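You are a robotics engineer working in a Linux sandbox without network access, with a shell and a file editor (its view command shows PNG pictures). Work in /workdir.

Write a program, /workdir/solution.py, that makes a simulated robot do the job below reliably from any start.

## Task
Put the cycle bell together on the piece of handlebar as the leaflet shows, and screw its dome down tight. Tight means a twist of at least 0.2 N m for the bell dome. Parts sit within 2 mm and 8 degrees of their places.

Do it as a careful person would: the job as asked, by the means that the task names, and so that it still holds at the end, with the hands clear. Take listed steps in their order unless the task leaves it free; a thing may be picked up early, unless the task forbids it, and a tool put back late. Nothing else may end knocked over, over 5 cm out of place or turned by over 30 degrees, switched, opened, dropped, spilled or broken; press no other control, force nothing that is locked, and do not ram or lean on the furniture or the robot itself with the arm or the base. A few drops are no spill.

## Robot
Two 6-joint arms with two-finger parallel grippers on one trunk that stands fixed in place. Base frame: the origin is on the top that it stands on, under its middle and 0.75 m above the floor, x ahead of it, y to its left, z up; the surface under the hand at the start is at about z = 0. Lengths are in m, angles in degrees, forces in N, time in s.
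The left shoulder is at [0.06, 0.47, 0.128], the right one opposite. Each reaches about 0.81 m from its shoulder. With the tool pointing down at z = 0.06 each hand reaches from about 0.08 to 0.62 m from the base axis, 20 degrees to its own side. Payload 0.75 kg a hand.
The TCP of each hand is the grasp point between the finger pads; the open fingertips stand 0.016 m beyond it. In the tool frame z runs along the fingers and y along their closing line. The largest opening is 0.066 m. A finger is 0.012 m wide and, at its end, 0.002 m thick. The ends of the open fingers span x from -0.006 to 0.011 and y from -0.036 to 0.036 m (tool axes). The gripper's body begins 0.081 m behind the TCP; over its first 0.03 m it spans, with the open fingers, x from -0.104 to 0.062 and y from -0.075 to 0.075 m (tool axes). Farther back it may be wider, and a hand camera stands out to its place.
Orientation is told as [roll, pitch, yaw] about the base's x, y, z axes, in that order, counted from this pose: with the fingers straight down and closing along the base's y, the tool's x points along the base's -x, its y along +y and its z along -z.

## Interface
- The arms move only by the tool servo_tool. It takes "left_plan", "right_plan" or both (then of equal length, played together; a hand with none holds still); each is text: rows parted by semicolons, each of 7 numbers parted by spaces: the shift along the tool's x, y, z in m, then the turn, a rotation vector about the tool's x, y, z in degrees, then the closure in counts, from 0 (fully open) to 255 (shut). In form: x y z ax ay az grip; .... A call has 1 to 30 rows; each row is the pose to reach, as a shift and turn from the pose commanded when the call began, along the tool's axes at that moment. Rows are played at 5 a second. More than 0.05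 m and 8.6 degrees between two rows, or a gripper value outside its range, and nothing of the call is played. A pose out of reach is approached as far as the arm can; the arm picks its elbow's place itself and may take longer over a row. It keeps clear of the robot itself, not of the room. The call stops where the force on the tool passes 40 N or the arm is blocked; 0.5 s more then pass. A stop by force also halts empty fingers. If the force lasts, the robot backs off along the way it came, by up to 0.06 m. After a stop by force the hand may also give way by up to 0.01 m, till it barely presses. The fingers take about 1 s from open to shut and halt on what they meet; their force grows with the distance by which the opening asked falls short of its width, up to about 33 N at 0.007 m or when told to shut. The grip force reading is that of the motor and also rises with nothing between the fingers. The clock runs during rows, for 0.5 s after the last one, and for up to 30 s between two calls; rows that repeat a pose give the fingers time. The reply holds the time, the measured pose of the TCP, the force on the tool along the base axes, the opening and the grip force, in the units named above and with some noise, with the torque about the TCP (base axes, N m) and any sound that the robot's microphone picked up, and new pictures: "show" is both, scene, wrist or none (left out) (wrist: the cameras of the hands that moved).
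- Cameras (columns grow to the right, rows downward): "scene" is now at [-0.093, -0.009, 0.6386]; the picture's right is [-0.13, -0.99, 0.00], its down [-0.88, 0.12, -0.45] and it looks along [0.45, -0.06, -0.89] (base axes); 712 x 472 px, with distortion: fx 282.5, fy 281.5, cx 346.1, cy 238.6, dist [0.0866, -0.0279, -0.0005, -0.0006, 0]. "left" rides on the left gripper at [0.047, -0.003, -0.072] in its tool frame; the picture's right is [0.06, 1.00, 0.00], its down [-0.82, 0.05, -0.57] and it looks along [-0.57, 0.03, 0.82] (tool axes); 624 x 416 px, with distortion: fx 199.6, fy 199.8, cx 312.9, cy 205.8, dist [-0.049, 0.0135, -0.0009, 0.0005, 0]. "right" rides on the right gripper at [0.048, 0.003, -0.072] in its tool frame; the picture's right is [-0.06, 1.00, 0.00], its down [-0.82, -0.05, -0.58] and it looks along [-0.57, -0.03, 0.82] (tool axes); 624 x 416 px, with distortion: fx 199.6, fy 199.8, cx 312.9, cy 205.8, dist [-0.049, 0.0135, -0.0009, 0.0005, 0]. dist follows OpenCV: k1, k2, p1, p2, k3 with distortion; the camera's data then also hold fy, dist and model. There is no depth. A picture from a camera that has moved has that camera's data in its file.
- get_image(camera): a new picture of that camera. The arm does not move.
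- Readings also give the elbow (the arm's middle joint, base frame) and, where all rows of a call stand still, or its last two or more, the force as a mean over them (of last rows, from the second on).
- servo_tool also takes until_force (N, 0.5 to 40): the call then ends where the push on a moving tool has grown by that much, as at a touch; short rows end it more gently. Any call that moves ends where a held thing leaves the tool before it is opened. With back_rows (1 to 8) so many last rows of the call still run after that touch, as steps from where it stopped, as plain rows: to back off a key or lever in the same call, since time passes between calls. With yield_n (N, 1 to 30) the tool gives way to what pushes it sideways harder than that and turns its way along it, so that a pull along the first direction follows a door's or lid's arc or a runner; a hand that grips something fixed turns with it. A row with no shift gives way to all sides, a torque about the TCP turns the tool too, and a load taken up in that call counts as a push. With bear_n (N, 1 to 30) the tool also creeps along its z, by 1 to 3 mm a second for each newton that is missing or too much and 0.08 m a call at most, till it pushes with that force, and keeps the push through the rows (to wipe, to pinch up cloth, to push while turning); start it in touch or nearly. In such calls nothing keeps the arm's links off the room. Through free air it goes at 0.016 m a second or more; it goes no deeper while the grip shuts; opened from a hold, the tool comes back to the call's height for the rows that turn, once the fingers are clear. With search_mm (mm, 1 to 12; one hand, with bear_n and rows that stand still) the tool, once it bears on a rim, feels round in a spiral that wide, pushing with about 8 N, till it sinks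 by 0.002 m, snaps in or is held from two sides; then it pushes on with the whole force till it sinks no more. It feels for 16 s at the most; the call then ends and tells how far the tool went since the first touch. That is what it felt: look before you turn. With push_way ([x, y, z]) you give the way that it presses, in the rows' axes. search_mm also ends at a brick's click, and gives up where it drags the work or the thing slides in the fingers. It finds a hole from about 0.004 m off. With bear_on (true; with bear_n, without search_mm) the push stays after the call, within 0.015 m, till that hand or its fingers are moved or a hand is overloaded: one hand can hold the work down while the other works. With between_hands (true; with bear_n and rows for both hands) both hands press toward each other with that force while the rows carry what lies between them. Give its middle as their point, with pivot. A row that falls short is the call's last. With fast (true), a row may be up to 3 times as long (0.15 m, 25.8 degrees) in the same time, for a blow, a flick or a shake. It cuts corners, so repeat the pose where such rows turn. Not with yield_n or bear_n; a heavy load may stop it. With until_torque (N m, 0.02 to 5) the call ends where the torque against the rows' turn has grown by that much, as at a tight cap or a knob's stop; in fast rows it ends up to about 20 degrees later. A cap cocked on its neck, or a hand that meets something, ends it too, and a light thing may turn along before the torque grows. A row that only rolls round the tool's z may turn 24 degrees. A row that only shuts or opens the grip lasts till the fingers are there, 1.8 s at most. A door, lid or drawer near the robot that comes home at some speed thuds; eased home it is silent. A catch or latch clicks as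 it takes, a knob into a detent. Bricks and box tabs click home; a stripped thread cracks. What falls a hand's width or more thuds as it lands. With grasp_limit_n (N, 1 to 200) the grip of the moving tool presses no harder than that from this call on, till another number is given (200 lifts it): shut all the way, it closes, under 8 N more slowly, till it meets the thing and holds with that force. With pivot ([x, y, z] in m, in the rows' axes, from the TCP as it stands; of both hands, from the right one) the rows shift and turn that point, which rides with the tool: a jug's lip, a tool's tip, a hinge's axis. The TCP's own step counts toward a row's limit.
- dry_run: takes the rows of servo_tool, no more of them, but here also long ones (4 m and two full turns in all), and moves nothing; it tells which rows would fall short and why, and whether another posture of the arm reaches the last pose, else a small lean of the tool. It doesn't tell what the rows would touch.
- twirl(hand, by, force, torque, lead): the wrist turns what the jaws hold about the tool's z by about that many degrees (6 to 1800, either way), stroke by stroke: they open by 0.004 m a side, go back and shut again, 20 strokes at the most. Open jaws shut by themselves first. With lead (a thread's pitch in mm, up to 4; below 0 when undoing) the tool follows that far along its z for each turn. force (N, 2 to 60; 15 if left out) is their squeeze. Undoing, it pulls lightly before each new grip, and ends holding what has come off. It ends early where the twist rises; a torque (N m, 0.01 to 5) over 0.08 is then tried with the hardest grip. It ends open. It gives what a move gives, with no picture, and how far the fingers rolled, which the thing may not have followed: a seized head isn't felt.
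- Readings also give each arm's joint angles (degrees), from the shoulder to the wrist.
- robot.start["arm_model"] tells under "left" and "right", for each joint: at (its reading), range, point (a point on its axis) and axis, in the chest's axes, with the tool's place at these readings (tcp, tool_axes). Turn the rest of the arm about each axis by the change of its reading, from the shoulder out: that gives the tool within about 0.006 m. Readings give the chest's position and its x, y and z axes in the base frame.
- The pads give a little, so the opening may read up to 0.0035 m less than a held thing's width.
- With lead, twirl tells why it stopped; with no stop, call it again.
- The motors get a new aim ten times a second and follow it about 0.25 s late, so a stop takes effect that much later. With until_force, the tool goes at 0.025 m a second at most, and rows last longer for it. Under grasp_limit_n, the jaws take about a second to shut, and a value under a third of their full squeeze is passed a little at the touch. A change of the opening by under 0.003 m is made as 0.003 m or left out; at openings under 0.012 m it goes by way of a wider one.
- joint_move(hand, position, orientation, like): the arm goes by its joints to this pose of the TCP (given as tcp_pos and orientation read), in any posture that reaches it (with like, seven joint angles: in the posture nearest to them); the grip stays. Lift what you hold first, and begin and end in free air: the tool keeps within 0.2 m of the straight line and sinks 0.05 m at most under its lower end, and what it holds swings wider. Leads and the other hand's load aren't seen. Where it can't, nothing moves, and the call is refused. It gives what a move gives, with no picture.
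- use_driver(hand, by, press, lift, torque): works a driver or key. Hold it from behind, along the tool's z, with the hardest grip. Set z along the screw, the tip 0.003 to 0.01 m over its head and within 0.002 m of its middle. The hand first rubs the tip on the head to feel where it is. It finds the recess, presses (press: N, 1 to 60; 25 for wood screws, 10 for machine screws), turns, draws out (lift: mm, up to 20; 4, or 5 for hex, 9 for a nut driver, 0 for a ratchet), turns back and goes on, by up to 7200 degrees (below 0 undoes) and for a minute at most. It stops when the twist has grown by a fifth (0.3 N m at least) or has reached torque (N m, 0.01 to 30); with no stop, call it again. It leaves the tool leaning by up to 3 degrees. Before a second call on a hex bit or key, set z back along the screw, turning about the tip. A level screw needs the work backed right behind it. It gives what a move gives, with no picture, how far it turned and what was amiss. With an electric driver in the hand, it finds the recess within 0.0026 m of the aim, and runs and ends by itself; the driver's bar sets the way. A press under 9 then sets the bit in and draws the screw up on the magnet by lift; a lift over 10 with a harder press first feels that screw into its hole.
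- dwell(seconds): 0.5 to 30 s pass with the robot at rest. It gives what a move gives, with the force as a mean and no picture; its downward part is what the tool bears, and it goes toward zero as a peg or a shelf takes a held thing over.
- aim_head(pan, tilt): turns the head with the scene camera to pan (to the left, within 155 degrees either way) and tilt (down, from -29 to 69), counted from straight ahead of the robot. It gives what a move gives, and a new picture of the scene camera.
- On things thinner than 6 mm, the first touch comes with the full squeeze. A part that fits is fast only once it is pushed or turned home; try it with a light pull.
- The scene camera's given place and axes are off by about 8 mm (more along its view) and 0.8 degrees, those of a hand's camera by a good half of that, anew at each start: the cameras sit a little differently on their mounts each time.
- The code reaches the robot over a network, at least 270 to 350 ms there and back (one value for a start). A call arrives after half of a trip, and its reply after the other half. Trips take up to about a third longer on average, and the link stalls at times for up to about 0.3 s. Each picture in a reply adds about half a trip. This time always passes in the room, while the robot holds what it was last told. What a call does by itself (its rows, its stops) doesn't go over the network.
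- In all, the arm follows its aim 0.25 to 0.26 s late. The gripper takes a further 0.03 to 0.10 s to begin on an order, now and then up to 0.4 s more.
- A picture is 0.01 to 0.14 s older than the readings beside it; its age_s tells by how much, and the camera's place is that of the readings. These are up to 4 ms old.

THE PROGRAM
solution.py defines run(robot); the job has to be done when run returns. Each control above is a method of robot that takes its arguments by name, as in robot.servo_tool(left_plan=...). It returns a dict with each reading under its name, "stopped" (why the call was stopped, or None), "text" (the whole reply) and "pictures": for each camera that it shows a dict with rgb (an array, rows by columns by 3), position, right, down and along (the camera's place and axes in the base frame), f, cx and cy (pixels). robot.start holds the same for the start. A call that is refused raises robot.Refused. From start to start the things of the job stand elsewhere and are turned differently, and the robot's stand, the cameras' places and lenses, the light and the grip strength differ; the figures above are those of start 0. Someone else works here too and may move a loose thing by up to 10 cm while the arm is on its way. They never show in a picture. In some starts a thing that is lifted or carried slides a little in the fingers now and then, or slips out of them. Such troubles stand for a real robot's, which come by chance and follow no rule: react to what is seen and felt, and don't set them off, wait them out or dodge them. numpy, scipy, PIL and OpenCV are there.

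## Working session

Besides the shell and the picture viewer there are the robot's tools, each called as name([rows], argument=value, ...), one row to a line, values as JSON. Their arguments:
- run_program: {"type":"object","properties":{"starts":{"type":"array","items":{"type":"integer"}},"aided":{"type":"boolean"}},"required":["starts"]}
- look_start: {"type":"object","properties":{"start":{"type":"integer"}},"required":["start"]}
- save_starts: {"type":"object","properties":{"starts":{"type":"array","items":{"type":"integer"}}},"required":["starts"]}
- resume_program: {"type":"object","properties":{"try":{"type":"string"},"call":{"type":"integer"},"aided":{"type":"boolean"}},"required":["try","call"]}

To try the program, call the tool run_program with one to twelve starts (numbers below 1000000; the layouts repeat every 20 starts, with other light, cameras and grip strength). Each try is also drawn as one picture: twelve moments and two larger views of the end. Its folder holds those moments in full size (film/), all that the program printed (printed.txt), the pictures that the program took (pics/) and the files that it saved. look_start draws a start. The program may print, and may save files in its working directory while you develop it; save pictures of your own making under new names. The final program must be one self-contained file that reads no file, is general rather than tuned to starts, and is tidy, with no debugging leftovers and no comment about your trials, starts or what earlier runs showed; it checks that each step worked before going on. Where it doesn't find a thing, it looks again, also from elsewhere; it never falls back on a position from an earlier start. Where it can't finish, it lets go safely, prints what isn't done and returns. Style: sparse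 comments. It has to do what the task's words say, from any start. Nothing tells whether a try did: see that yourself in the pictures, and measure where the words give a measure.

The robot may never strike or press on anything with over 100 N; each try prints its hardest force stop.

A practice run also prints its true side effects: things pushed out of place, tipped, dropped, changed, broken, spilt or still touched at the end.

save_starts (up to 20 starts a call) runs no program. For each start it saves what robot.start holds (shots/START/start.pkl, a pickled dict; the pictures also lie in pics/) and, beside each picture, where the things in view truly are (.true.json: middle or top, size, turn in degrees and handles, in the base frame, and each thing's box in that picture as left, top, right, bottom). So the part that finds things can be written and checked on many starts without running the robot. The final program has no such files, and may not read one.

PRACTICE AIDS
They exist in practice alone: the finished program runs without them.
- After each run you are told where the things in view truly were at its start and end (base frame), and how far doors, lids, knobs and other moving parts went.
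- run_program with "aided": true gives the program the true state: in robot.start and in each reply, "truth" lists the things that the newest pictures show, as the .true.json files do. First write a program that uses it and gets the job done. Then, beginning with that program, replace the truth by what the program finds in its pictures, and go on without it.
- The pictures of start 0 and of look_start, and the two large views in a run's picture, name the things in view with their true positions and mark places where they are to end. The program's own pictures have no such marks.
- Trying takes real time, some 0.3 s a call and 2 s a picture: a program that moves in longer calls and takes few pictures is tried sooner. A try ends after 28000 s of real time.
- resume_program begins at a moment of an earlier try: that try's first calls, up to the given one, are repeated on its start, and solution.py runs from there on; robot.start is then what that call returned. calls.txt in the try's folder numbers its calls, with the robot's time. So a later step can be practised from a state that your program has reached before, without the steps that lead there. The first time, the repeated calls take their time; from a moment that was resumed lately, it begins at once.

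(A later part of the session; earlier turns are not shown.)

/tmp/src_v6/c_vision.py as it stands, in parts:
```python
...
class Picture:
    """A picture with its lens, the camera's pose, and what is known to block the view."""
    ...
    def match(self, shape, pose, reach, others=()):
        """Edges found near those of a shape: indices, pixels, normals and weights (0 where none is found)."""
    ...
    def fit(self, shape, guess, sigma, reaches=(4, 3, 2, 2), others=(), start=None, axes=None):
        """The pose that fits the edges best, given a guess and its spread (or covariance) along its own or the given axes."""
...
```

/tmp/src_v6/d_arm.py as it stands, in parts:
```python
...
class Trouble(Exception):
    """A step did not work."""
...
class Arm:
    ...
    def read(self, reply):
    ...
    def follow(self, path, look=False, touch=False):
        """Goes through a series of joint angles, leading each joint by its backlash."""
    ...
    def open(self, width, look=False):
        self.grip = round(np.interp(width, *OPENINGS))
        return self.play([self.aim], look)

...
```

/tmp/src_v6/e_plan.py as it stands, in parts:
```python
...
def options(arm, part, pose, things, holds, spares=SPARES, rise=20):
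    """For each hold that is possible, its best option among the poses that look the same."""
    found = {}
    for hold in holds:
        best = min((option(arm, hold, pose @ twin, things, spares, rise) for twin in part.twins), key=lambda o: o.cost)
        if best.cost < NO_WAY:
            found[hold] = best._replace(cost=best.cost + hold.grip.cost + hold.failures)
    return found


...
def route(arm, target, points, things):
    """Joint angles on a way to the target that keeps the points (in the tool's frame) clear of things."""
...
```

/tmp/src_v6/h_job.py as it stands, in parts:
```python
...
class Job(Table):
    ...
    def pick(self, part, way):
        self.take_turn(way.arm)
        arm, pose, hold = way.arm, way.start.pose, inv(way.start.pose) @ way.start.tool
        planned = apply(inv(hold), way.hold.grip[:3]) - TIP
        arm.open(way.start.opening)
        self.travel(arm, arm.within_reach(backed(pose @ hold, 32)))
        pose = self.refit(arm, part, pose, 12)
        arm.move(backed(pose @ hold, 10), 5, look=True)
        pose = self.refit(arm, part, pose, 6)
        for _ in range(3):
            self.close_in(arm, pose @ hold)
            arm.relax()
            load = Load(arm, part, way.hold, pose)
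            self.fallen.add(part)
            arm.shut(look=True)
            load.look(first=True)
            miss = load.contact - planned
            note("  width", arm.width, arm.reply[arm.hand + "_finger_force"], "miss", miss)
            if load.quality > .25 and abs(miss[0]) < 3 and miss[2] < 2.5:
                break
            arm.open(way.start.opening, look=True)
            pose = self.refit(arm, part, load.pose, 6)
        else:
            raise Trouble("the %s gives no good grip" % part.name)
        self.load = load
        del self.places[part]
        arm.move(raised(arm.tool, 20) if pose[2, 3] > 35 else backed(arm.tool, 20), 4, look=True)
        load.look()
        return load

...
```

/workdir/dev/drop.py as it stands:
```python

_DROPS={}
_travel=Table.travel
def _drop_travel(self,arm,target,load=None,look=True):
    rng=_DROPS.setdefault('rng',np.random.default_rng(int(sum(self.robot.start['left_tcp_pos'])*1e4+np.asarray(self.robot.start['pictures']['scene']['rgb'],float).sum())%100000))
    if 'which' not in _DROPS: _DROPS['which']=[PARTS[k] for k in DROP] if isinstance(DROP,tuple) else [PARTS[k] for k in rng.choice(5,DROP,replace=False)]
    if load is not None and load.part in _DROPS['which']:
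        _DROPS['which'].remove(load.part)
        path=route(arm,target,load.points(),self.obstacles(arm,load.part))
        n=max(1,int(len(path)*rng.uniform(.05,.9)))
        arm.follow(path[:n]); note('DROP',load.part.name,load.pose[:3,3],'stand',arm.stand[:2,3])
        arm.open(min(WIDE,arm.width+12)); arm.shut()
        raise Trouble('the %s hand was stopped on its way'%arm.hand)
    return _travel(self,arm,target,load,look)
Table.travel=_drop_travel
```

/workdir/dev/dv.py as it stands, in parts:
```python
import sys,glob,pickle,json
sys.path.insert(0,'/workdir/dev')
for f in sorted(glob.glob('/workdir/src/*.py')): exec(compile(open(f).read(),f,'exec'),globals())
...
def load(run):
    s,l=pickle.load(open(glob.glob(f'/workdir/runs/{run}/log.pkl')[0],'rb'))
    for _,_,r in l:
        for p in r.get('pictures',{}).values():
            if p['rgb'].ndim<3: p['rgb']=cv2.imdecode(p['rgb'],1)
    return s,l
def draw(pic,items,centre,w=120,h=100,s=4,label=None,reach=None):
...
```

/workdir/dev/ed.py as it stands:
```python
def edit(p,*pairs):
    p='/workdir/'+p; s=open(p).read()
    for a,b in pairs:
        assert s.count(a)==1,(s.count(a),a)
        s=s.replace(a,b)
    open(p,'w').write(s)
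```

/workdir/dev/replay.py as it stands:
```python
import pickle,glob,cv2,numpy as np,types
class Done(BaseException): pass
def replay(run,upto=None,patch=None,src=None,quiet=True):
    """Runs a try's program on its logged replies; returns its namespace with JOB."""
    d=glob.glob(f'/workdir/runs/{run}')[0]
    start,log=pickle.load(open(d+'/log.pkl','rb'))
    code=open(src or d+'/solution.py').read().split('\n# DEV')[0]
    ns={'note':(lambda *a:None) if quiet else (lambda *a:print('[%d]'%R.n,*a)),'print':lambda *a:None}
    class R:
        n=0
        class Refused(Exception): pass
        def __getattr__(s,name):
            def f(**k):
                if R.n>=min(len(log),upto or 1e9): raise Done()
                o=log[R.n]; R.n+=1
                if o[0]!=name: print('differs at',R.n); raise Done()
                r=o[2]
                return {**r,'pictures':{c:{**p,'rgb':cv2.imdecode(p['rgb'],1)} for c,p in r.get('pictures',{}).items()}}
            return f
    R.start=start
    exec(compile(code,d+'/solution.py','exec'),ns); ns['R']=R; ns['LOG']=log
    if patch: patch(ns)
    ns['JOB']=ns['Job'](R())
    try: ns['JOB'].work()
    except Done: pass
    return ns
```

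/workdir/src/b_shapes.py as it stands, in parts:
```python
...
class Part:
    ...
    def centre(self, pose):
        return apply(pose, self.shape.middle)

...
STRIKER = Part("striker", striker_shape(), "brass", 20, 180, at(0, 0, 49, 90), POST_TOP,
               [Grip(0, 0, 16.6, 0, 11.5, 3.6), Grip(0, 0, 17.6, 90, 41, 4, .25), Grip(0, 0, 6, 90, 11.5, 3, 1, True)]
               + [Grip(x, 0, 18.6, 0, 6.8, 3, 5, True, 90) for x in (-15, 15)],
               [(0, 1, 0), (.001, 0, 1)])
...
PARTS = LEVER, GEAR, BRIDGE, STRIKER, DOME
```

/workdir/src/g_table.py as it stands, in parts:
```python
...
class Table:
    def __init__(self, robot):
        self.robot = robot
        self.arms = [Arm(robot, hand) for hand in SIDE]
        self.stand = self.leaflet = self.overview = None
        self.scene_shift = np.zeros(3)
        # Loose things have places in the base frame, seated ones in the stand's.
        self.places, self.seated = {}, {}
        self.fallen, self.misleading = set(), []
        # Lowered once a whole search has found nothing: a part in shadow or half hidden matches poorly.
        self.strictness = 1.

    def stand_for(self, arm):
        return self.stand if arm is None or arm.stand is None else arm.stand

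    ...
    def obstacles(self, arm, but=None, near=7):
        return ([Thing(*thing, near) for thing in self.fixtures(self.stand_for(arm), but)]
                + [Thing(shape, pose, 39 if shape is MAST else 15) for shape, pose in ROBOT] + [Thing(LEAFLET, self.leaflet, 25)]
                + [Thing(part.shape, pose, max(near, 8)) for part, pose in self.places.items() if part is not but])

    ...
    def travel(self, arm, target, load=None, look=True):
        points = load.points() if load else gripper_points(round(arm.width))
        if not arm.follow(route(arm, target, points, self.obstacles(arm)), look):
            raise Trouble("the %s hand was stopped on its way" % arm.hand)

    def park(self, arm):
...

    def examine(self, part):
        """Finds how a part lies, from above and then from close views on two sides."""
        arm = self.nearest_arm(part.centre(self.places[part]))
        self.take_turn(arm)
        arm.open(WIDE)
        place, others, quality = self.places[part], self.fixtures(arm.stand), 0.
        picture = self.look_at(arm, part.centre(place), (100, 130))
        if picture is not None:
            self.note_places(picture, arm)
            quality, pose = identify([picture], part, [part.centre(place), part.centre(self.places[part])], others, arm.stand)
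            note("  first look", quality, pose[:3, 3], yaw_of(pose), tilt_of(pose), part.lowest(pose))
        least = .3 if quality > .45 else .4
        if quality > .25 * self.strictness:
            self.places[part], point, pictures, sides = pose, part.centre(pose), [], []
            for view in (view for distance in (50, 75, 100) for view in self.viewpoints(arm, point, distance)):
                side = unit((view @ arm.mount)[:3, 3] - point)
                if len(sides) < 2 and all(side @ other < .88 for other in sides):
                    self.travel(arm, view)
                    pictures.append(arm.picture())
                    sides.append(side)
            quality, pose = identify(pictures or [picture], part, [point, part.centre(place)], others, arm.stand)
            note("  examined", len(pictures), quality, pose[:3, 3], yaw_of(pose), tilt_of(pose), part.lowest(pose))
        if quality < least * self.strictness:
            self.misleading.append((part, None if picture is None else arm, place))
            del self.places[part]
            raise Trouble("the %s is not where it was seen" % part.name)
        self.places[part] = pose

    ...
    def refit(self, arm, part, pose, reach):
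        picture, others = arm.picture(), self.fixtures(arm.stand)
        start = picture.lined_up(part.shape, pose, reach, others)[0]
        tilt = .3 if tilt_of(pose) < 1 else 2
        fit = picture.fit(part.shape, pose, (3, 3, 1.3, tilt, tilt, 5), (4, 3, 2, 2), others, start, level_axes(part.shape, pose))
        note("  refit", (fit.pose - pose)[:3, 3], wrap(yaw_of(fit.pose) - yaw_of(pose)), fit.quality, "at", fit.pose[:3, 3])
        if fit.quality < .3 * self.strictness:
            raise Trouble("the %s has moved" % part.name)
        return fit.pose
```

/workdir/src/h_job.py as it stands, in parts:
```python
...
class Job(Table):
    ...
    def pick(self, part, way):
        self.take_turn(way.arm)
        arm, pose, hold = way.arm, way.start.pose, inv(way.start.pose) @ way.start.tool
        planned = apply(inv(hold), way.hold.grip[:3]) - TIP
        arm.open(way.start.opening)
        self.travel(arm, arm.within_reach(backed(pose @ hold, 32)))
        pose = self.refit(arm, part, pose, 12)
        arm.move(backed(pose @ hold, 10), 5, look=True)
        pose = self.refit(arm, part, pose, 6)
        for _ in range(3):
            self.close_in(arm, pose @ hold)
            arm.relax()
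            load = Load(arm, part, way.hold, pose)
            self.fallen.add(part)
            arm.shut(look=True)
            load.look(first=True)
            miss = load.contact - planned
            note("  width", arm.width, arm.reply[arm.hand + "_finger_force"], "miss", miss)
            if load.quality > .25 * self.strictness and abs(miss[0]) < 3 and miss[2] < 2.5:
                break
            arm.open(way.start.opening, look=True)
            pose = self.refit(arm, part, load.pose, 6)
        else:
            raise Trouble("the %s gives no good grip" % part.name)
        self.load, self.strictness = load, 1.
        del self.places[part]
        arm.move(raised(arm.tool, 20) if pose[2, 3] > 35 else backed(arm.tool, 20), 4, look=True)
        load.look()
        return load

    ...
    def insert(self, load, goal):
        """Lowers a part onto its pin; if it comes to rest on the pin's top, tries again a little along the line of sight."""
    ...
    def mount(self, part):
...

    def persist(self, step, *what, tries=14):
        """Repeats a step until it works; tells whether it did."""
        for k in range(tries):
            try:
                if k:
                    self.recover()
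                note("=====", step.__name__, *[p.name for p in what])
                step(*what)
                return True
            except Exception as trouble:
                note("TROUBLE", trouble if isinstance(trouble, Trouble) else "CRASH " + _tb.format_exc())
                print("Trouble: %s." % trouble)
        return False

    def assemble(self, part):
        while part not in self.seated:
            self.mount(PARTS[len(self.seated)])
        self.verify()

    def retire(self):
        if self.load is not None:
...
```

View /tmp/s3.png

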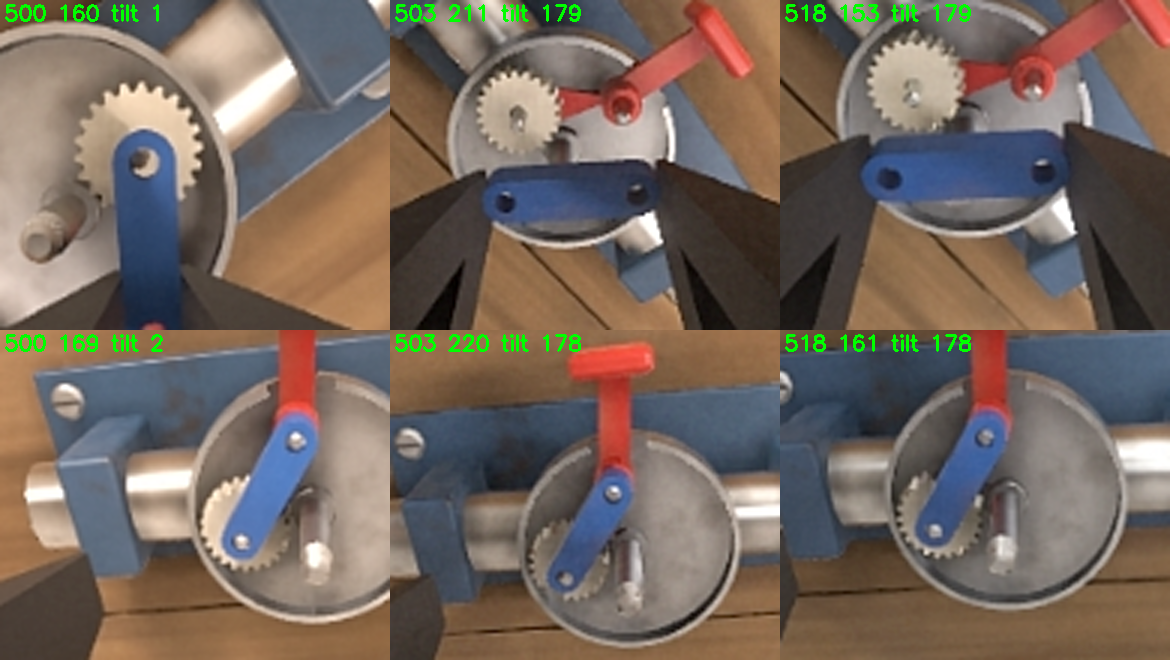

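```bash
cd /workdir; sed -n 28,56p src/d_arm.py; python3 - <<'E'
import sys; sys.path.insert(0,'dev')
from ed import edit
edit('src/g_table.py',
('''        if not arm.follow(route(arm, target, points, self.obstacles(arm)), look):
            raise Trouble("the %s hand was stopped on its way" % arm.hand)
''','''        arm.failures += 1
        if not arm.follow(route(arm, target, points, self.obstacles(arm)), look):
            raise Trouble("the %s hand was stopped on its way" % arm.hand)
        arm.failures -= 1
'''))
edit('src/e_plan.py',("best.cost + hold.grip.cost + hold.failures)","best.cost + hold.grip.cost + hold.failures + arm.failures)"))
edit('src/h_job.py',
('''            self.mount(PARTS[len(self.seated)])
''','''            self.mount(PARTS[len(self.seated)])
        for arm in self.arms:
            arm.failures = 0
'''))
E
```

```text
    """One arm, moved in true poses: it allows for joint offsets and friction, and knows its camera's mount."""

    def __init__(self, robot, hand):
        self.robot, self.hand = robot, hand
        self.mount = nominal_mount(hand)
        self.offsets, self.base = np.zeros(6), np.eye(4)
        self.stand, self.sightings = None, []
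        self.grip = 0
        self.lead = np.c_[np.zeros(6), BACKLASH]
        self.doubt = np.array([np.diag([1, (b / 2) ** 2]) for b in BACKLASH])
        self.read(robot.start)
        self.forget_aim()

    def read(self, reply):
        self.reply = reply
        angles = Rotation.from_euler("xyz", reply[self.hand + "_orientation"], degrees=True)
        self.joints = inverse(self.hand, frame(angles.as_matrix(), np.array(reply[self.hand + "_tcp_pos"]) * 1000) @ DOWN)
        self.width = reply[self.hand + "_width"] * 1000
        self.push = reply[self.hand + "_wrist_force"][2]
        self.bears = self.push > 5
        self.torque = reply[self.hand + "_wrist_torque"][2]
        return reply

    def forget_aim(self):
        """After a call that moved the commanded pose by itself, takes it to be where the tool is."""
        self.aim = self.joints.copy()
        self.doubt[:, 0, 0] += BACKLASH ** 2

    def pose(self, joints):
```

```bash
cd /workdir; python3 - <<'E'
import sys; sys.path.insert(0,'dev')
from ed import edit
edit('src/d_arm.py',("        self.grip = 0\n        self.lead","        self.grip = self.failures = 0\n        self.lead"))
E
dev/build.sh; echo "DROP=2" >> solution.py; cat dev/drop.py >> solution.py
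```

```text
(no output)
```

run_program(starts=[515,521,524,527,530,533,537,539], aided=true)

```text
start 515: the program ran to its end; ended at 1216 s after 390 calls; force stops 0; side effects: none; picture: runs/045_start515/film.png
truly, at the start (base frame, m): red thumb lever middle [0.197, 0.239, 0.008], turned 91.0 degrees; cream gear wheel middle [0.376, 0.108, 0.005], turned -125.0 degrees; blue gear bridge middle [0.302, -0.082, 0.003], turned -53.0 degrees; bell striker middle [0.237, -0.066, 0.011], turned -18.0 degrees; bell dome middle [0.205, 0.065, 0.015], turned -12.0 degrees; striker rest middle [0.285, -0.18, 0.01], turned -90.0 degrees; bell leaflet middle [0.529, 0.094, 0.133], turned -89.0 degrees; scrap tray middle [0.32, 0.57, 0.013], turned -90.0 degrees
truly, at the end (base frame, m): red thumb lever middle [0.301, 0.027, 0.054], turned -88.0 degrees; bell dome middle [0.325, 0.03, 0.068], turned -9.0 degrees; scrap tray middle [0.32, 0.57, 0.013], turned -90.0 degrees; striker rest middle [0.285, -0.18, 0.01], turned -90.0 degrees; bell leaflet middle [0.529, 0.094, 0.133], turned -89.0 degrees; cracked seal middle [0.415, 0.64, 0.007], turned -90.0 degrees; new seal middle [0.23, 0.65, 0.007], turned -90.0 degrees
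Trouble: the left hand was stopped on its way.
Trouble: the right hand was stopped on its way.
Trouble: the gear wheel has moved.
Trouble: the right hand was stopped on its way.
The bell is together; its dome took a twist of 0.51 N m.
calls 390 pics 147 t 1216.0 cpu 188

start 521: the program ran to its end; ended at 1031 s after 353 calls; force stops 0; side effects: none; picture: runs/045_start521/film.png
truly, at the start (base frame, m): red thumb lever middle [0.506, -0.05, 0.008], turned 2.0 degrees; cream gear wheel middle [0.32, 0.238, 0.005], turned 69.0 degrees; blue gear bridge middle [0.446, 0.026, 0.003], turned -48.0 degrees; bell striker middle [0.495, 0.073, 0.011], turned 44.0 degrees; bell dome middle [0.277, -0.063, 0.015], turned -24.0 degrees; striker rest middle [0.335, -0.18, 0.01], turned -90.0 degrees; bell leaflet middle [0.646, 0.118, 0.133], turned -91.0 degrees
truly, at the end (base frame, m): red thumb lever middle [0.351, 0.027, 0.054], turned -88.0 degrees; bell dome middle [0.375, 0.03, 0.068], turned -26.0 degrees; striker rest middle [0.335, -0.18, 0.01], turned -90.0 degrees; scrap tray middle [0.37, 0.57, 0.013], turned -90.0 degrees; new seal middle [0.28, 0.65, 0.007], turned -90.0 degrees; cracked seal middle [0.465, 0.64, 0.007], turned -90.0 degrees; bell leaflet middle [0.646, 0.118, 0.133], turned -91.0 degrees
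Trouble: the left hand was stopped on its way.
Trouble: the striker has moved.
Trouble: the striker is not where it was seen.
Trouble: the left hand was stopped on its way.
The bell is together; its dome took a twist of 0.54 N m.
calls 353 pics 145 t 1030.5 cpu 125

start 524: the program ran to its end; ended at 1291 s after 435 calls; force stops 0; side effects: none; picture: runs/045_start524/film.png
truly, at the start (base frame, m): red thumb lever middle [0.274, 0.089, 0.008], turned 63.0 degrees; cream gear wheel middle [0.481, -0.018, 0.005], turned 26.0 degrees; blue gear bridge middle [0.441, -0.083, 0.003], turned -78.0 degrees; bell striker middle [0.485, 0.083, 0.011], turned 27.0 degrees; bell dome middle [0.214, -0.072, 0.015], turned 37.0 degrees; striker rest middle [0.335, -0.18, 0.01], turned -90.0 degrees; bell leaflet middle [0.644, 0.005, 0.133], turned -90.0 degrees
truly, at the end (base frame, m): red thumb lever middle [0.351, 0.027, 0.054], turned -89.0 degrees; bell dome middle [0.375, 0.03, 0.068], turned -69.0 degrees; striker rest middle [0.335, -0.18, 0.01], turned -90.0 degrees; scrap tray middle [0.37, 0.57, 0.013], turned -90.0 degrees; new seal middle [0.28, 0.65, 0.007], turned -90.0 degrees; cracked seal middle [0.465, 0.64, 0.007], turned -90.0 degrees
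Trouble: the gear wheel does not go onto its pin.
Trouble: the right hand was stopped on its way.
Trouble: the left hand was stopped on its way.
Trouble: the right hand was stopped on its way.
The bell is together; its dome took a twist of 0.58 N m.
calls 435 pics 180 t 1290.6 cpu 160

start 527: the program ran to its end; ended at 1795 s after 506 calls; force stops 0; side effects: none; picture: runs/045_start527/film.png
truly, at the start (base frame, m): red thumb lever middle [0.449, 0.249, 0.008], turned -163.0 degrees; cream gear wheel middle [0.256, 0.14, 0.005], turned 74.0 degrees; blue gear bridge middle [0.462, -0.124, 0.003], turned -80.0 degrees; bell striker middle [0.391, -0.257, 0.011], turned -129.0 degrees; bell dome middle [0.276, -0.029, 0.015], turned -173.0 degrees; striker rest middle [0.335, -0.18, 0.01], turned -90.0 degrees; bell leaflet middle [0.629, -0.027, 0.133], turned -93.0 degrees
truly, at the end (base frame, m): red thumb lever middle [0.351, 0.027, 0.054], turned -90.0 degrees; bell dome middle [0.375, 0.03, 0.068], turned -177.0 degrees; striker rest middle [0.335, -0.18, 0.01], turned -90.0 degrees; scrap tray middle [0.37, 0.57, 0.013], turned -90.0 degrees; new seal middle [0.28, 0.65, 0.007], turned -90.0 degrees; cracked seal middle [0.465, 0.64, 0.007], turned -90.0 degrees
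Trouble: the left hand was stopped on its way.
Trouble: the thumb lever has moved.
Trouble: the right hand was stopped on its way.
Trouble: the striker is not where it was seen.
Trouble: the striker was not found.
Trouble: the striker is not where it was seen.
Trouble: the striker is not where it was seen.
Trouble: the striker was not found.
Trouble: the striker is not where it was seen.
Trouble: the striker has moved.
Trouble: the striker is not where it was seen.
Trouble: the striker is not where it was seen.
The bell is together; its dome took a twist of 0.45 N m.
calls 506 pics 208 t 1795.0 cpu 493

start 530: the program ran to its end; ended at 851 s after 285 calls; force stops 0; side effects: none; picture: runs/045_start530/film.png
truly, at the start (base frame, m): red thumb lever middle [0.188, -0.147, 0.008], turned 41.0 degrees; cream gear wheel middle [0.275, 0.183, 0.005], turned -119.0 degrees; blue gear bridge middle [0.242, -0.107, 0.003], turned -71.0 degrees; bell striker middle [0.284, -0.038, 0.011], turned 38.0 degrees; bell dome middle [0.015, -0.151, 0.015], turned 100.0 degrees; bell leaflet middle [0.449, -0.011, 0.133], turned -90.0 degrees; striker rest middle [0.185, -0.23, 0.01], turned -90.0 degrees
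truly, at the end (base frame, m): red thumb lever middle [0.201, -0.023, 0.054], turned -90.0 degrees; bell dome middle [0.225, -0.02, 0.068], turned 69.0 degrees; scrap tray middle [0.22, 0.52, 0.013], turned -90.0 degrees; striker rest middle [0.185, -0.23, 0.01], turned -90.0 degrees; cracked seal middle [0.315, 0.59, 0.007], turned -90.0 degrees; new seal middle [0.13, 0.6, 0.007], turned -90.0 degrees; pump leaflet middle [0.489, 0.71, 0.133], turned -90.0 degrees; bell leaflet middle [0.449, -0.011, 0.133], turned -90.0 degrees
Trouble: the right hand was stopped on its way.
Trouble: the right hand was stopped on its way.
The bell is together; its dome took a twist of 0.75 N m.
calls 285 pics 110 t 850.9 cpu 105

start 533: the program ran to its end; ended at 828 s after 289 calls; force stops 0; side effects: none; picture: runs/045_start533/film.png
truly, at the start (base frame, m): red thumb lever middle [0.159, 0.106, 0.008], turned 138.0 degrees; cream gear wheel middle [0.444, -0.174, 0.005], turned 77.0 degrees; blue gear bridge middle [0.389, 0.03, 0.003], turned -108.0 degrees; bell striker middle [0.417, 0.165, 0.011], turned -159.0 degrees; bell dome middle [0.255, -0.043, 0.015], turned 49.0 degrees; striker rest middle [0.285, -0.18, 0.01], turned -90.0 degrees; bell leaflet middle [0.591, 0.036, 0.133], turned -88.0 degrees
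truly, at the end (base frame, m): red thumb lever middle [0.301, 0.027, 0.054], turned -90.0 degrees; bell dome middle [0.325, 0.03, 0.068], turned 100.0 degrees; scrap tray middle [0.32, 0.57, 0.013], turned -90.0 degrees; striker rest middle [0.285, -0.18, 0.01], turned -90.0 degrees; cracked seal middle [0.415, 0.64, 0.007], turned -90.0 degrees; new seal middle [0.23, 0.65, 0.007], turned -90.0 degrees; bell leaflet middle [0.591, 0.036, 0.133], turned -88.0 degrees
Trouble: the right hand was stopped on its way.
Trouble: the left hand was stopped on its way.
The bell is together; its dome took a twist of 0.46 N m.
calls 289 pics 119 t 827.6 cpu 110

start 537: the program ran to its end; ended at 1278 s after 422 calls; force stops 0; side effects: none; picture: runs/045_start537/film.png
truly, at the start (base frame, m): red thumb lever middle [0.295, 0.053, 0.008], turned 45.0 degrees; cream gear wheel middle [0.402, 0.064, 0.005], turned -6.0 degrees; blue gear bridge middle [0.38, -0.158, 0.003], turned -61.0 degrees; bell striker middle [0.31, 0.123, 0.011], turned -73.0 degrees; bell dome middle [0.265, -0.042, 0.015], turned 156.0 degrees; striker rest middle [0.335, -0.23, 0.01], turned -90.0 degrees; bell leaflet middle [0.595, -0.141, 0.133], turned -102.0 degrees; scrap tray middle [0.37, 0.52, 0.013], turned -90.0 degrees
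truly, at the end (base frame, m): red thumb lever middle [0.351, -0.023, 0.054], turned -86.0 degrees; bell dome middle [0.375, -0.02, 0.068], turned 151.0 degrees; striker rest middle [0.335, -0.23, 0.01], turned -90.0 degrees; scrap tray middle [0.37, 0.52, 0.013], turned -90.0 degrees; new seal middle [0.28, 0.6, 0.007], turned -90.0 degrees; cracked seal middle [0.465, 0.59, 0.007], turned -90.0 degrees; bell leaflet middle [0.595, -0.141, 0.133], turned -102.0 degrees
Trouble: the gear wheel has moved.
Trouble: the left hand was stopped on its way.
Trouble: the striker is not where it was seen.
Trouble: the striker was not found.
Trouble: the right hand was stopped on its way.
The bell is together; its dome took a twist of 0.50 N m.
calls 422 pics 179 t 1277.8 cpu 231

start 539: the program ran to its end; ended at 894 s after 300 calls; force stops 0; side effects: none; picture: runs/045_start539/film.png
truly, at the start (base frame, m): red thumb lever middle [0.316, 0.211, 0.008], turned -61.0 degrees; cream gear wheel middle [0.063, 0.082, 0.005], turned -28.0 degrees; blue gear bridge middle [0.217, -0.094, 0.003], turned -45.0 degrees; bell striker middle [0.37, -0.141, 0.011], turned 34.0 degrees; bell dome middle [0.164, 0.213, 0.015], turned 149.0 degrees; bell leaflet middle [0.467, 0.108, 0.133], turned -91.0 degrees; striker rest middle [0.185, -0.18, 0.01], turned -90.0 degrees
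truly, at the end (base frame, m): red thumb lever middle [0.201, 0.027, 0.054], turned -92.0 degrees; bell dome middle [0.225, 0.03, 0.068], turned 132.0 degrees; scrap tray middle [0.22, 0.57, 0.013], turned -90.0 degrees; striker rest middle [0.185, -0.18, 0.01], turned -90.0 degrees; bell leaflet middle [0.467, 0.108, 0.133], turned -91.0 degrees; cracked seal middle [0.315, 0.64, 0.007], turned -90.0 degrees; new seal middle [0.13, 0.65, 0.007], turned -90.0 degrees; pump leaflet middle [0.488, 0.76, 0.133], turned -90.0 degrees
Trouble: the left hand was stopped on its way.
Trouble: the left hand was stopped on its way.
The bell is together; its dome took a twist of 0.60 N m.
calls 300 pics 122 t 893.4 cpu 119
```

```bash
cd /workdir; python3 dev/check.py 045
```

```text
045_start515 |lev 0.0 +2 t3 @98 |gea 0.0 +0 t1 @161 |bri 0.9 +0 t178 @-1 |str 0.0 +0 t0 @289 |dom 0.0 +0 t0 @316 F16 [0.57] RELAY:4 TROUBLE:4 examined:7 REPLY:4
045_start521 |lev 0.0 +2 t4 @35/49 |gea 1.0 +0 t2 @87 |bri 0.9 +0 t2 @169 |str 1.0 +0 t0 @222 |dom 0.0 +0 t0 @278 F16 [0.6] NOT IN:2 STRAIGHTEN:1 RELAY:2 TROUBLE:4 examined:5 REPLY:1
045_start524 |lev 0.0 +1 t3 @29 |gea 1.0 +0 t0 @127 |bri 0.9 +0 t2 @205 |str 0.0 +0 t0 @233 |dom 0.0 +0 t0 @360 F15 [0.63] NOT IN:5 STRAIGHTEN:1 RELAY:3 TROUBLE:4 STOPPED:2 examined:7
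045_start527 |lev 0.0 +0 t3 @118 |gea 0.0 +0 t0 @143 |bri 0.9 +0 t2 @170 |str 0.0 +1 t0 @413 |dom 0.0 +0 t0 @436 F14 [0.5] SLID:3 RELAY:4 TROUBLE:12 examined:12
045_start530 |lev 0.0 +0 t3 @60 |gea 0.0 +0 t0 @97 |bri 0.9 +0 t2 @119 |str 0.0 +0 t0 @147 |dom 0.0 +0 t0 @214 F12 [0.82] TROUBLE:2 examined:3 REPLY:2
045_start533 |lev 0.0 +0 t3 @31 |gea 0.0 +0 t0 @91 |bri 0.9 +0 t2 @162 |str 0.0 +0 t0 @187 |dom 0.0 +0 t0 @213 F12 [0.51] TROUBLE:2 examined:4 REPLY:2
045_start537 |lev 0.0 +4 t3 @32 |gea 1.0 +0 t0 @79 |bri 0.9 +0 t2 @102 |str 0.0 +0 t0 @265 |dom 0.0 +0 t0 @343 F20 [0.56] NOT IN:2 RELAY:2 TROUBLE:5 examined:7
045_start539 |lev 0.0 -2 t3 @32 |gea 1.0 +0 t0 @114 |bri 0.9 +0 t2 @145 |str 0.0 +0 t0 @187 |dom 0.0 +0 t0 @233 F13 [0.65] STRAIGHTEN:1 RELAY:2 TROUBLE:2 examined:4 REPLY:1
```

```bash
cd /workdir; for r in 527 537; do awk '/DROP striker/{f=1} f' runs/045_start$r/notes.txt | grep "DROP\|sees striker [0-9]\|first look\|examined\|TROUBLE\|plan\|refit" | cut -c1-150 | head -42; python3 - <<E
import pickle
s,l=pickle.load(open('/workdir/runs/045_start$r/log.pkl','rb')); last=None
for i,(_,_,r) in enumerate(l):
    for t in r.get('truth') or []:
        if t['name']=='bell striker' and t['centre'][2]<.03 and (last is None or max(abs(a-b) for a,b in zip(t['centre'],last))>.004):
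            last=t['centre']; print('   truth',i+1,t['centre'],t['yaw'],t.get('tilt'))
E
done
```

```text
[189] DROP striker [ 426.93 -127.05   86.03] stand [377.16  27.74]
[191] TROUBLE the right hand was stopped on its way
[196]   sees striker 0.43 [ 402.42 -146.64    5.74] -147.70 90.00 moved inf
[198]   sees striker 0.37 [ 406.94 -149.92    5.73] -146.27 90.00 moved 5.59
[198]   first look 0.49 [ 406.98 -149.89    5.54] -146.31 90.06 -0.23
[200]   examined 2 0.24 [ 406.59 -149.12    4.94] -146.29 89.81 -0.81
[200] TROUBLE the striker is not where it was seen
[253] TROUBLE the striker was not found
[254]   sees striker 0.43 [ 401.48 -147.05    5.74] -147.34 90.00 moved inf
[256]   sees striker 0.36 [ 406.78 -149.53    5.73] -146.18 90.00 moved 5.85
[256]   first look 0.47 [ 406.81 -149.5     5.56] -146.21 90.05 -0.20
[258]   examined 2 0.24 [ 406.74 -149.35    5.04] -146.62 89.97 -0.71
[258]  plan right RELAY to tilt 24 18.85 (0, 0, 17.6, 90, 41, 4, 0.25, False, 0) lean 60 open 55 costs 3.12 9.78 [129.7  -61.86]
[260]   refit [0.14 0.44 0.35] 0.68 0.31 at [ 406.87 -148.91    5.39]
[261]   refit [ 0.09 -0.65 -0.11] 0.48 0.34 at [ 406.96 -149.56    5.28]
[276]   first look 0.35 [129.65 -62.8    5.45] 153.13 89.98 -0.30
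[279]   examined 2 0.29 [129.59 -62.26   4.95] 153.17 89.61 -0.80
[279] TROUBLE the striker is not where it was seen
[284]   sees striker 0.28 [134.81 -80.77  22.22] -73.57 179.94 moved inf
[287]   first look 0.36 [129.76 -62.47   5.32] 153.10 89.99 -0.43
[290]   examined 2 0.35 [129.49 -62.27   5.01] 153.06 89.51 -0.74
[290] TROUBLE the striker is not where it was seen
[343] TROUBLE the striker was not found
[344]   sees striker 0.28 [400.85  -2.66  26.02] 29.87 179.94 moved inf
[348]   first look 0.00 [383.86   9.2   22.22] 40.00 179.94 0.00
[348] TROUBLE the striker is not where it was seen
[354]   sees striker 0.25 [127.23 -65.32  22.22] -11.09 179.94 moved inf
[357]   sees striker 0.32 [129.55 -63.     5.72] 153.05 90.00 moved 3.28
[357]   first look 0.35 [129.54 -62.93   5.38] 153.09 90.00 -0.37
[360]   examined 2 0.33 [129.8  -62.49   4.77] 152.96 90.04 -0.99
[360]  plan right final 10.27 (0, 0, 17.6, 90, 41, 4, 0.25, False, 0) lean 36 open 55 costs 3.97 6.30 [377.16  27.74]
[364]   first look 0.35 [129.54 -62.94   5.41] 152.98 89.96 -0.34
[367]   examined 2 0.32 [129.72 -62.23   4.93] 153.18 89.54 -0.82
[367]  plan right final 9.97 (0, 0, 17.6, 90, 41, 4, 0.25, False, 0) lean 36 open 55 costs 3.67 6.30 [377.16  27.74]
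[370]   refit [-3.87  7.7   2.54] -0.48 0.17 at [125.85 -54.52   7.47]
[370] TROUBLE the striker has moved
[375]   sees striker 0.36 [388.35  29.31   5.75] 135.21 90.00 moved 274.35
[377]   first look 0.00 [390.84 -13.39   5.75] 48.00 90.00 -0.00
[377] TROUBLE the striker is not where it was seen
[381]   sees striker 0.25 [359.34  74.04  70.22] -3.54 179.94 moved inf
[383]   first look 0.28 [366.42  66.43  22.22] 120.42 179.94 0.00
[387]   examined 2 0.20 [355.13  78.3   23.11] 174.46 177.46 0.38
   truth 1 [0.391, -0.257, 0.011] -129.0 0
   truth 187 [0.394, -0.262, 0.025] -129.0 1
   truth 190 [0.408, -0.157, 0.006] 33.0 90
   truth 267 [0.411, -0.167, 0.014] 33.0 90
   truth 269 [0.127, -0.062, 0.026] -31.0 26
   truth 270 [0.124, -0.064, 0.02] -31.0 25
   truth 271 [0.125, -0.065, 0.012] -31.0 25
   truth 273 [0.122, -0.071, 0.006] -28.0 90
   truth 405 [0.116, -0.083, 0.016] -29.0 89
[122] DROP striker [362.6   27.97 101.4 ] stand [372.97 -15.16]
[124] TROUBLE the left hand was stopped on its way
[128]   sees striker 0.35 [333.75  26.64  22.22] 149.43 179.94 moved inf
[131]   first look 0.36 [332.75  28.25  22.83] 123.71 171.04 -1.70
[134]   examined 2 0.38 [332.55  29.92  24.55] -178.68 170.10 -0.20
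[134] TROUBLE the striker is not where it was seen
[185] TROUBLE the striker was not found
[186]   sees striker 0.31 [333.55  27.11  22.21] -24.85 179.94 moved inf
[189]   first look 0.39 [333.3   28.13  21.64] 158.71 171.71 -2.73
[192]   examined 2 0.39 [332.67  29.91  24.5 ] 3.68 170.29 -0.19
[192]  plan right RELAY to tilt 179 45.36 (0, 0, 16.6, 0, 11.5, 3.6, 0, False, 0) lean -156 open 25.50 costs 5.02 1.10 [195.01  34.99]
[197]   refit [-0.77 -2.55 -0.37] 6.10 0.23 at [331.9   27.36  24.13]
[198]   refit [ 0.13 -0.29 -0.09] -2.53 0.22 at [332.03  27.07  24.03]
[214]   first look 0.65 [194.45  36.26  21.58] 20.31 179.97 -0.63
[216]   examined 2 0.60 [194.81  36.31  20.77] 8.57 179.89 -1.45
[216]  plan left RELAY to tilt 96 31.21 (0, 0, 6, 90, 11.5, 3, 1, True, 0) lean 132 open 25.50 costs 3.24 4.57 [221.85  55.89]
[219]   refit [ 0.39 -0.44  0.11] 35.37 0.57 at [195.19  35.87  20.88]
[220]   refit [0.17 0.43 0.08] 5.86 0.54 at [195.37  36.3   20.96]
[233]   first look 0.48 [221.34  55.24   5.43] -28.84 90.06 -0.34
[235]   examined 2 0.47 [221.59  55.99   4.68] -28.78 90.56 -1.22
[235]  plan left final 10.71 (0, 0, 17.6, 90, 41, 4, 0.25, False, 0) lean 36 open 55 costs 4.42 6.29 [372.97 -15.16]
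[239]   first look 0.44 [221.1   55.56   5.38] -29.12 90.02 -0.37
[241]   examined 2 0.46 [221.73  55.34   4.54] -28.72 90.33 -1.30
[241]  plan left final 10.52 (0, 0, 17.6, 90, 41, 4, 0.25, False, 0) lean 36 open 55 costs 4.23 6.29 [372.97 -15.16]
[245]   refit [ 0.68  0.57 -0.98] 1.10 0.48 at [222.41  55.91   3.56]
[246]   refit [0.85 0.13 0.02] 1.90 0.48 at [223.25  56.04   3.58]
[272]  plan right final 0.01 (0, 0, 7.5, 0, 58.6, 3.5, 0, False, 0) lean 0 open 65.60 costs 0.01 0.00 [372.97 -15.16]
[275]  plan right final 0.02 (0, 0, 7.5, 0, 58.6, 3.5, 0, False, 0) lean 0 open 65.60 costs 0.01 0.00 [372.97 -15.16]
[277]   refit [ 0.14 -0.01 -0.8 ] -1.88 0.76 at [263.02 -37.89  -1.  ]
[278]   refit [ 0.25 -0.1   0.68] 0.27 0.75 at [263.27 -37.99  -0.33]
[283] DROP dome [263.51 -37.65  56.55] stand [372.97 -15.16]
[285] TROUBLE the right hand was stopped on its way
[294]   first look 0.70 [252.82 -32.82  -1.48] 6.54 0.10 -1.53
[297]   examined 2 0.71 [253.38 -32.59  -0.89] -10.29 0.14 -0.97
[297]  plan left final 1.00 (0, 0, 7.5, 0, 58.6, 3.5, 0, False, 0) lean -12 open 65.60 costs 0.49 0.50 [372.97 -15.16]
[303]   first look 0.73 [252.96 -32.42  -1.35] 7.00 0.08 -1.39
[306]   examined 2 0.71 [253.26 -32.5   -0.75] -8.99 0.09 -0.79
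[306]  plan left final 1.00 (0, 0, 7.5, 0, 58.6, 3.5, 0, False, 0) lean -12 open 65.60 costs 0.50 0.50 [372.97 -15.16]
[312]   refit [-0.19  3.34  0.68] -0.41 0.75 at [253.06 -29.16  -0.06]
[313]   refit [0.06 0.15 0.46] -0.19 0.68 at [253.13 -29.02   0.39]
   truth 1 [0.31, 0.123, 0.011] -73.0 0
   truth 120 [0.312, 0.124, 0.027] -73.0 1
   truth 123 [0.337, 0.023, 0.014] -31.0 171
   truth 203 [0.325, 0.027, 0.027] -31.0 171
   truth 205 [0.197, 0.031, 0.023] -59.0 178
   truth 206 [0.197, 0.029, 0.012] -59.0 178
   truth 224 [0.207, 0.038, 0.019] -59.0 179
   truth 226 [0.229, 0.058, 0.021] -30.0 95
   truth 227 [0.229, 0.058, 0.016] -30.0 95
   truth 228 [0.229, 0.058, 0.007] -30.0 95
   truth 251 [0.236, 0.072, 0.018] -30.0 90
```

```bash
cd /workdir; cat > /tmp/q.py <<'E'
import glob,pickle,re,numpy as np,collections
N={'thumb lever':'red thumb lever','gear wheel':'cream gear wheel','gear bridge':'blue gear bridge','striker':'bell striker','dome':'bell dome'}
R=collections.defaultdict(list)
for d in sorted(glob.glob('runs/0[234]*')):
    try: notes=open(d+'/notes.txt').read()
    except: continue
    if 'first look' not in notes: continue
    s,l=pickle.load(open(d+'/log.pkl','rb'))
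    if not any(r.get('truth') for _,_,r in l): continue
    part=None;first=None
    for x in notes.splitlines():
        if '===== assemble' in x: part=x.split('assemble ')[1]
        m=re.match(r'\[(\d+)\]\s+(first look|examined \d) ([\d.]+) \[([^]]*)\]',x)
        if not m: continue
        k=int(m[1]); q=float(m[3]); p=np.array(m[4].split(),float)
        if m[2]=='first look': first=q; continue
        T=[t for _,_,r in l[:k] for t in r.get('truth') or [] if t['name']==N[part]]
        ok=np.linalg.norm(np.array(T[-1]['centre'][:2])*1000-p[:2])<30
        R[part,bool(ok)].append((first,q,d[5:8]+'/'+d[14:]))
for key in sorted(R):
    v=sorted(R[key],key=lambda a:a[0]+a[1]); print(key,len(v),v[:14] if key[1] else v[-10:])
E
python3 /tmp/q.py
cat > /tmp/s8.py <<'E'
import sys; sys.path.insert(0,'/workdir/dev')
from replay import *
import pickle
V=[]
def patch(ns):
    old=ns['identify']
    def f(pictures,part,points,others,stand):
        q,pose=old(pictures,part,points,others,stand)
        if part is ns['STRIKER']:
            for p in pictures: V.append((ns['R'].n,p.rgb,p.camera,p.blocked,p.focal,p.centre,p.dist,pose))
        return q,pose
    ns['identify']=f
    ns['DROP']=2; exec(open('/workdir/dev/drop.py').read(),ns)
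replay(sys.argv[1],int(sys.argv[2]),patch)
pickle.dump(V,open('/tmp/V%s.pkl'%sys.argv[1][-3:],'wb')); print([v[0] for v in V])
E
(OMP_NUM_THREADS=1 python3 /tmp/s8.py 045_start527 292 & OMP_NUM_THREADS=1 python3 /tmp/s8.py 045_start537 243; wait)
```

```text
[131, 134, 134, 189, 192, 192, 214, 216, 216, 233, 235, 235, 239, 241, 241]
[198, 200, 200, 256, 258, 258, 276, 279, 279, 287, 290, 290]Traceback (most recent call last):
  File "/tmp/q.py", line 17, in <module>
    T=[t for _,_,r in l[:k] for t in r.get('truth') or [] if t['name']==N[part]]
                                                                        ~^^^^^^
KeyError: None
```

```bash
cd /workdir; sed -i "s/        if not m: continue/        if not m or part is None: continue/" /tmp/q.py; python3 /tmp/q.py; cat > /tmp/s9.py <<'E'
exec(open('/workdir/dev/dv.py').read())
A=pickle.load(open('/tmp/V527.pkl','rb')); B=pickle.load(open('/tmp/V537.pkl','rb'))
def pic(v):
    p=Picture.__new__(Picture); p.rgb,p.camera,p.blocked,p.focal,p.centre,p.dist=v[1:7]; return p
ims=[]
for v in (A[1],A[2],A[7],A[8],B[10],B[11]):
    p=pic(v); f=p.fit(STRIKER.shape,v[7],(1,1,1,1,1,2),(3,2,2))
    ims.append(draw(p,[(STRIKER.shape,f.pose)],STRIKER.centre(v[7]),90,76,5,'%d q%.2f'%(v[0],f.quality),2))
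cv2.imwrite('/tmp/s3.png',np.vstack([np.hstack(ims[:3]),np.hstack(ims[3:])])[...,::-1])
E
python3 /tmp/s9.py
```

```text
('dome', False) 2 [(0.31, 0.2, '029/316'), (0.62, 0.16, '025/224')]
('dome', True) 51 [(0.32, 0.33, '025/224'), (0.59, 0.3, '025/224'), (0.63, 0.4, '025/224'), (0.47, 0.65, '030/323'), (0.81, 0.39, '025/209'), (0.67, 0.53, '025/224'), (0.86, 0.39, '025/224'), (0.63, 0.64, '029/316'), (0.59, 0.69, '030/323'), (0.64, 0.68, '038/370'), (0.67, 0.66, '025/216'), (0.64, 0.69, '029/310'), (0.71, 0.65, '044/509'), (0.7, 0.67, '029/310')]
('gear bridge', False) 4 [(0.35, 0.29, '025/233'), (0.59, 0.25, '025/233'), (0.98, 0.0, '025/227'), (0.88, 0.34, '025/233')]
('gear bridge', True) 63 [(0.82, 0.0, '025/233'), (0.67, 0.54, '030/327'), (0.7, 0.61, '030/315'), (0.72, 0.64, '030/327'), (0.8, 0.58, '045/515'), (0.8, 0.63, '029/316'), (0.69, 0.75, '030/314'), (0.76, 0.68, '045/515'), (0.85, 0.62, '030/315'), (0.84, 0.64, '030/315'), (0.74, 0.75, '029/316'), (0.83, 0.66, '030/327'), (0.74, 0.76, '044/503'), (0.81, 0.75, '030/314')]
('gear wheel', False) 1 [(0.99, 0.3, '044/506')]
('gear wheel', True) 33 [(0.78, 0.59, '025/209'), (0.84, 0.69, '044/518'), (0.78, 0.79, '029/318'), (0.84, 0.74, '025/224'), (0.82, 0.77, '030/324'), (0.83, 0.79, '029/318'), (0.84, 0.79, '029/313'), (0.96, 0.69, '044/503'), (0.9, 0.77, '044/503'), (0.84, 0.84, '045/533'), (0.98, 0.71, '044/518'), (0.93, 0.77, '030/324'), (0.91, 0.79, '030/325'), (0.93, 0.78, '030/325')]
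('striker', False) 3 [(0.3, 0.12, '030/320'), (0.28, 0.2, '045/527'), (0.35, 0.29, '030/320')]
('striker', True) 38 [(0.35, 0.29, '045/527'), (0.35, 0.32, '045/527'), (0.35, 0.33, '045/527'), (0.41, 0.29, '045/527'), (0.47, 0.24, '045/527'), (0.36, 0.35, '045/527'), (0.49, 0.24, '045/527'), (0.39, 0.35, '043/3107'), (0.36, 0.38, '045/537'), (0.35, 0.42, '029/310'), (0.39, 0.39, '045/537'), (0.47, 0.35, '030/320'), (0.48, 0.34, '030/320'), (0.4, 0.43, '029/310')]
('thumb lever', False) 1 [(0.71, 0.0, '029/318')]
('thumb lever', True) 57 [(0.7, 0.06, '029/314'), (0.72, 0.06, '029/314'), (0.72, 0.09, '029/314'), (0.73, 0.09, '029/314'), (0.58, 0.3, '025/216'), (0.66, 0.3, '025/216'), (0.45, 0.59, '025/206'), (0.54, 0.51, '025/216'), (0.54, 0.55, '029/312'), (0.57, 0.54, '045/515'), (0.68, 0.45, '025/216'), (0.59, 0.56, '045/515'), (0.57, 0.6, '030/323'), (0.58, 0.61, '030/315')]
```

View /tmp/s3.png

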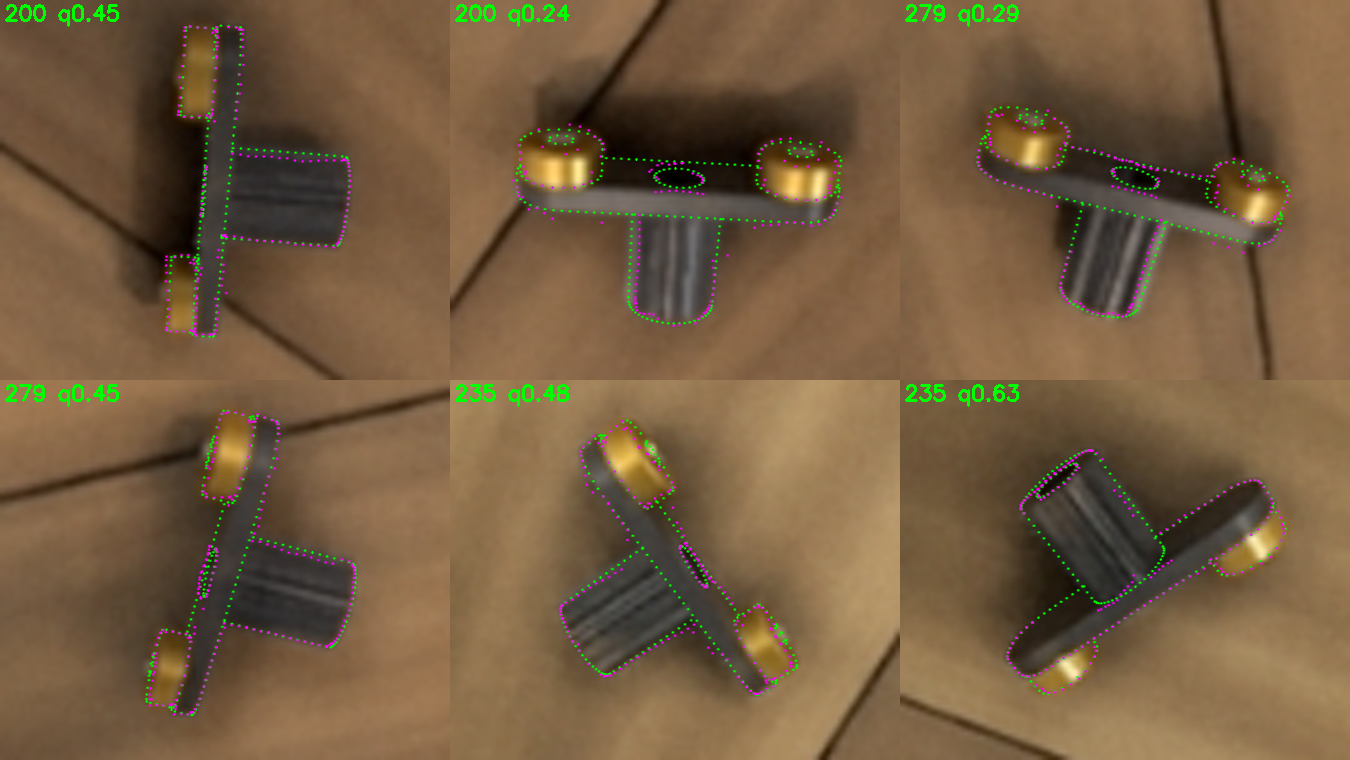

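```bash
cd /workdir; python3 - <<'E'
import sys; sys.path.insert(0,'dev')
from ed import edit
edit('src/g_table.py',
("        if quality < least * self.strictness:\n","        if quality < self.needed(part, least):\n"),
("        if fit.quality < .3 * self.strictness:\n","        if fit.quality < self.needed(part, .3):\n"),
('''    def examine(self, part):
''','''    def needed(self, part, quality):
        """How well a part has to match; the black striker, once it lies tipped, merges with its shadow."""
        return quality * min(self.strictness, .75 if part is STRIKER and part in self.fallen else 1)

    def examine(self, part):
'''))
edit('src/h_job.py',
("        self.load, self.strictness = load, 1.\n","        self.load = load\n"),
("""        for arm in self.arms:
            arm.failures = 0
""","""        self.strictness = 1.
        for arm in self.arms:
            arm.failures = 0
"""),
("tries=14","tries=18"))
E
dev/build.sh; echo "DROP=(3,)" >> solution.py; cat dev/drop.py >> solution.py
```

```text
(no output)
```

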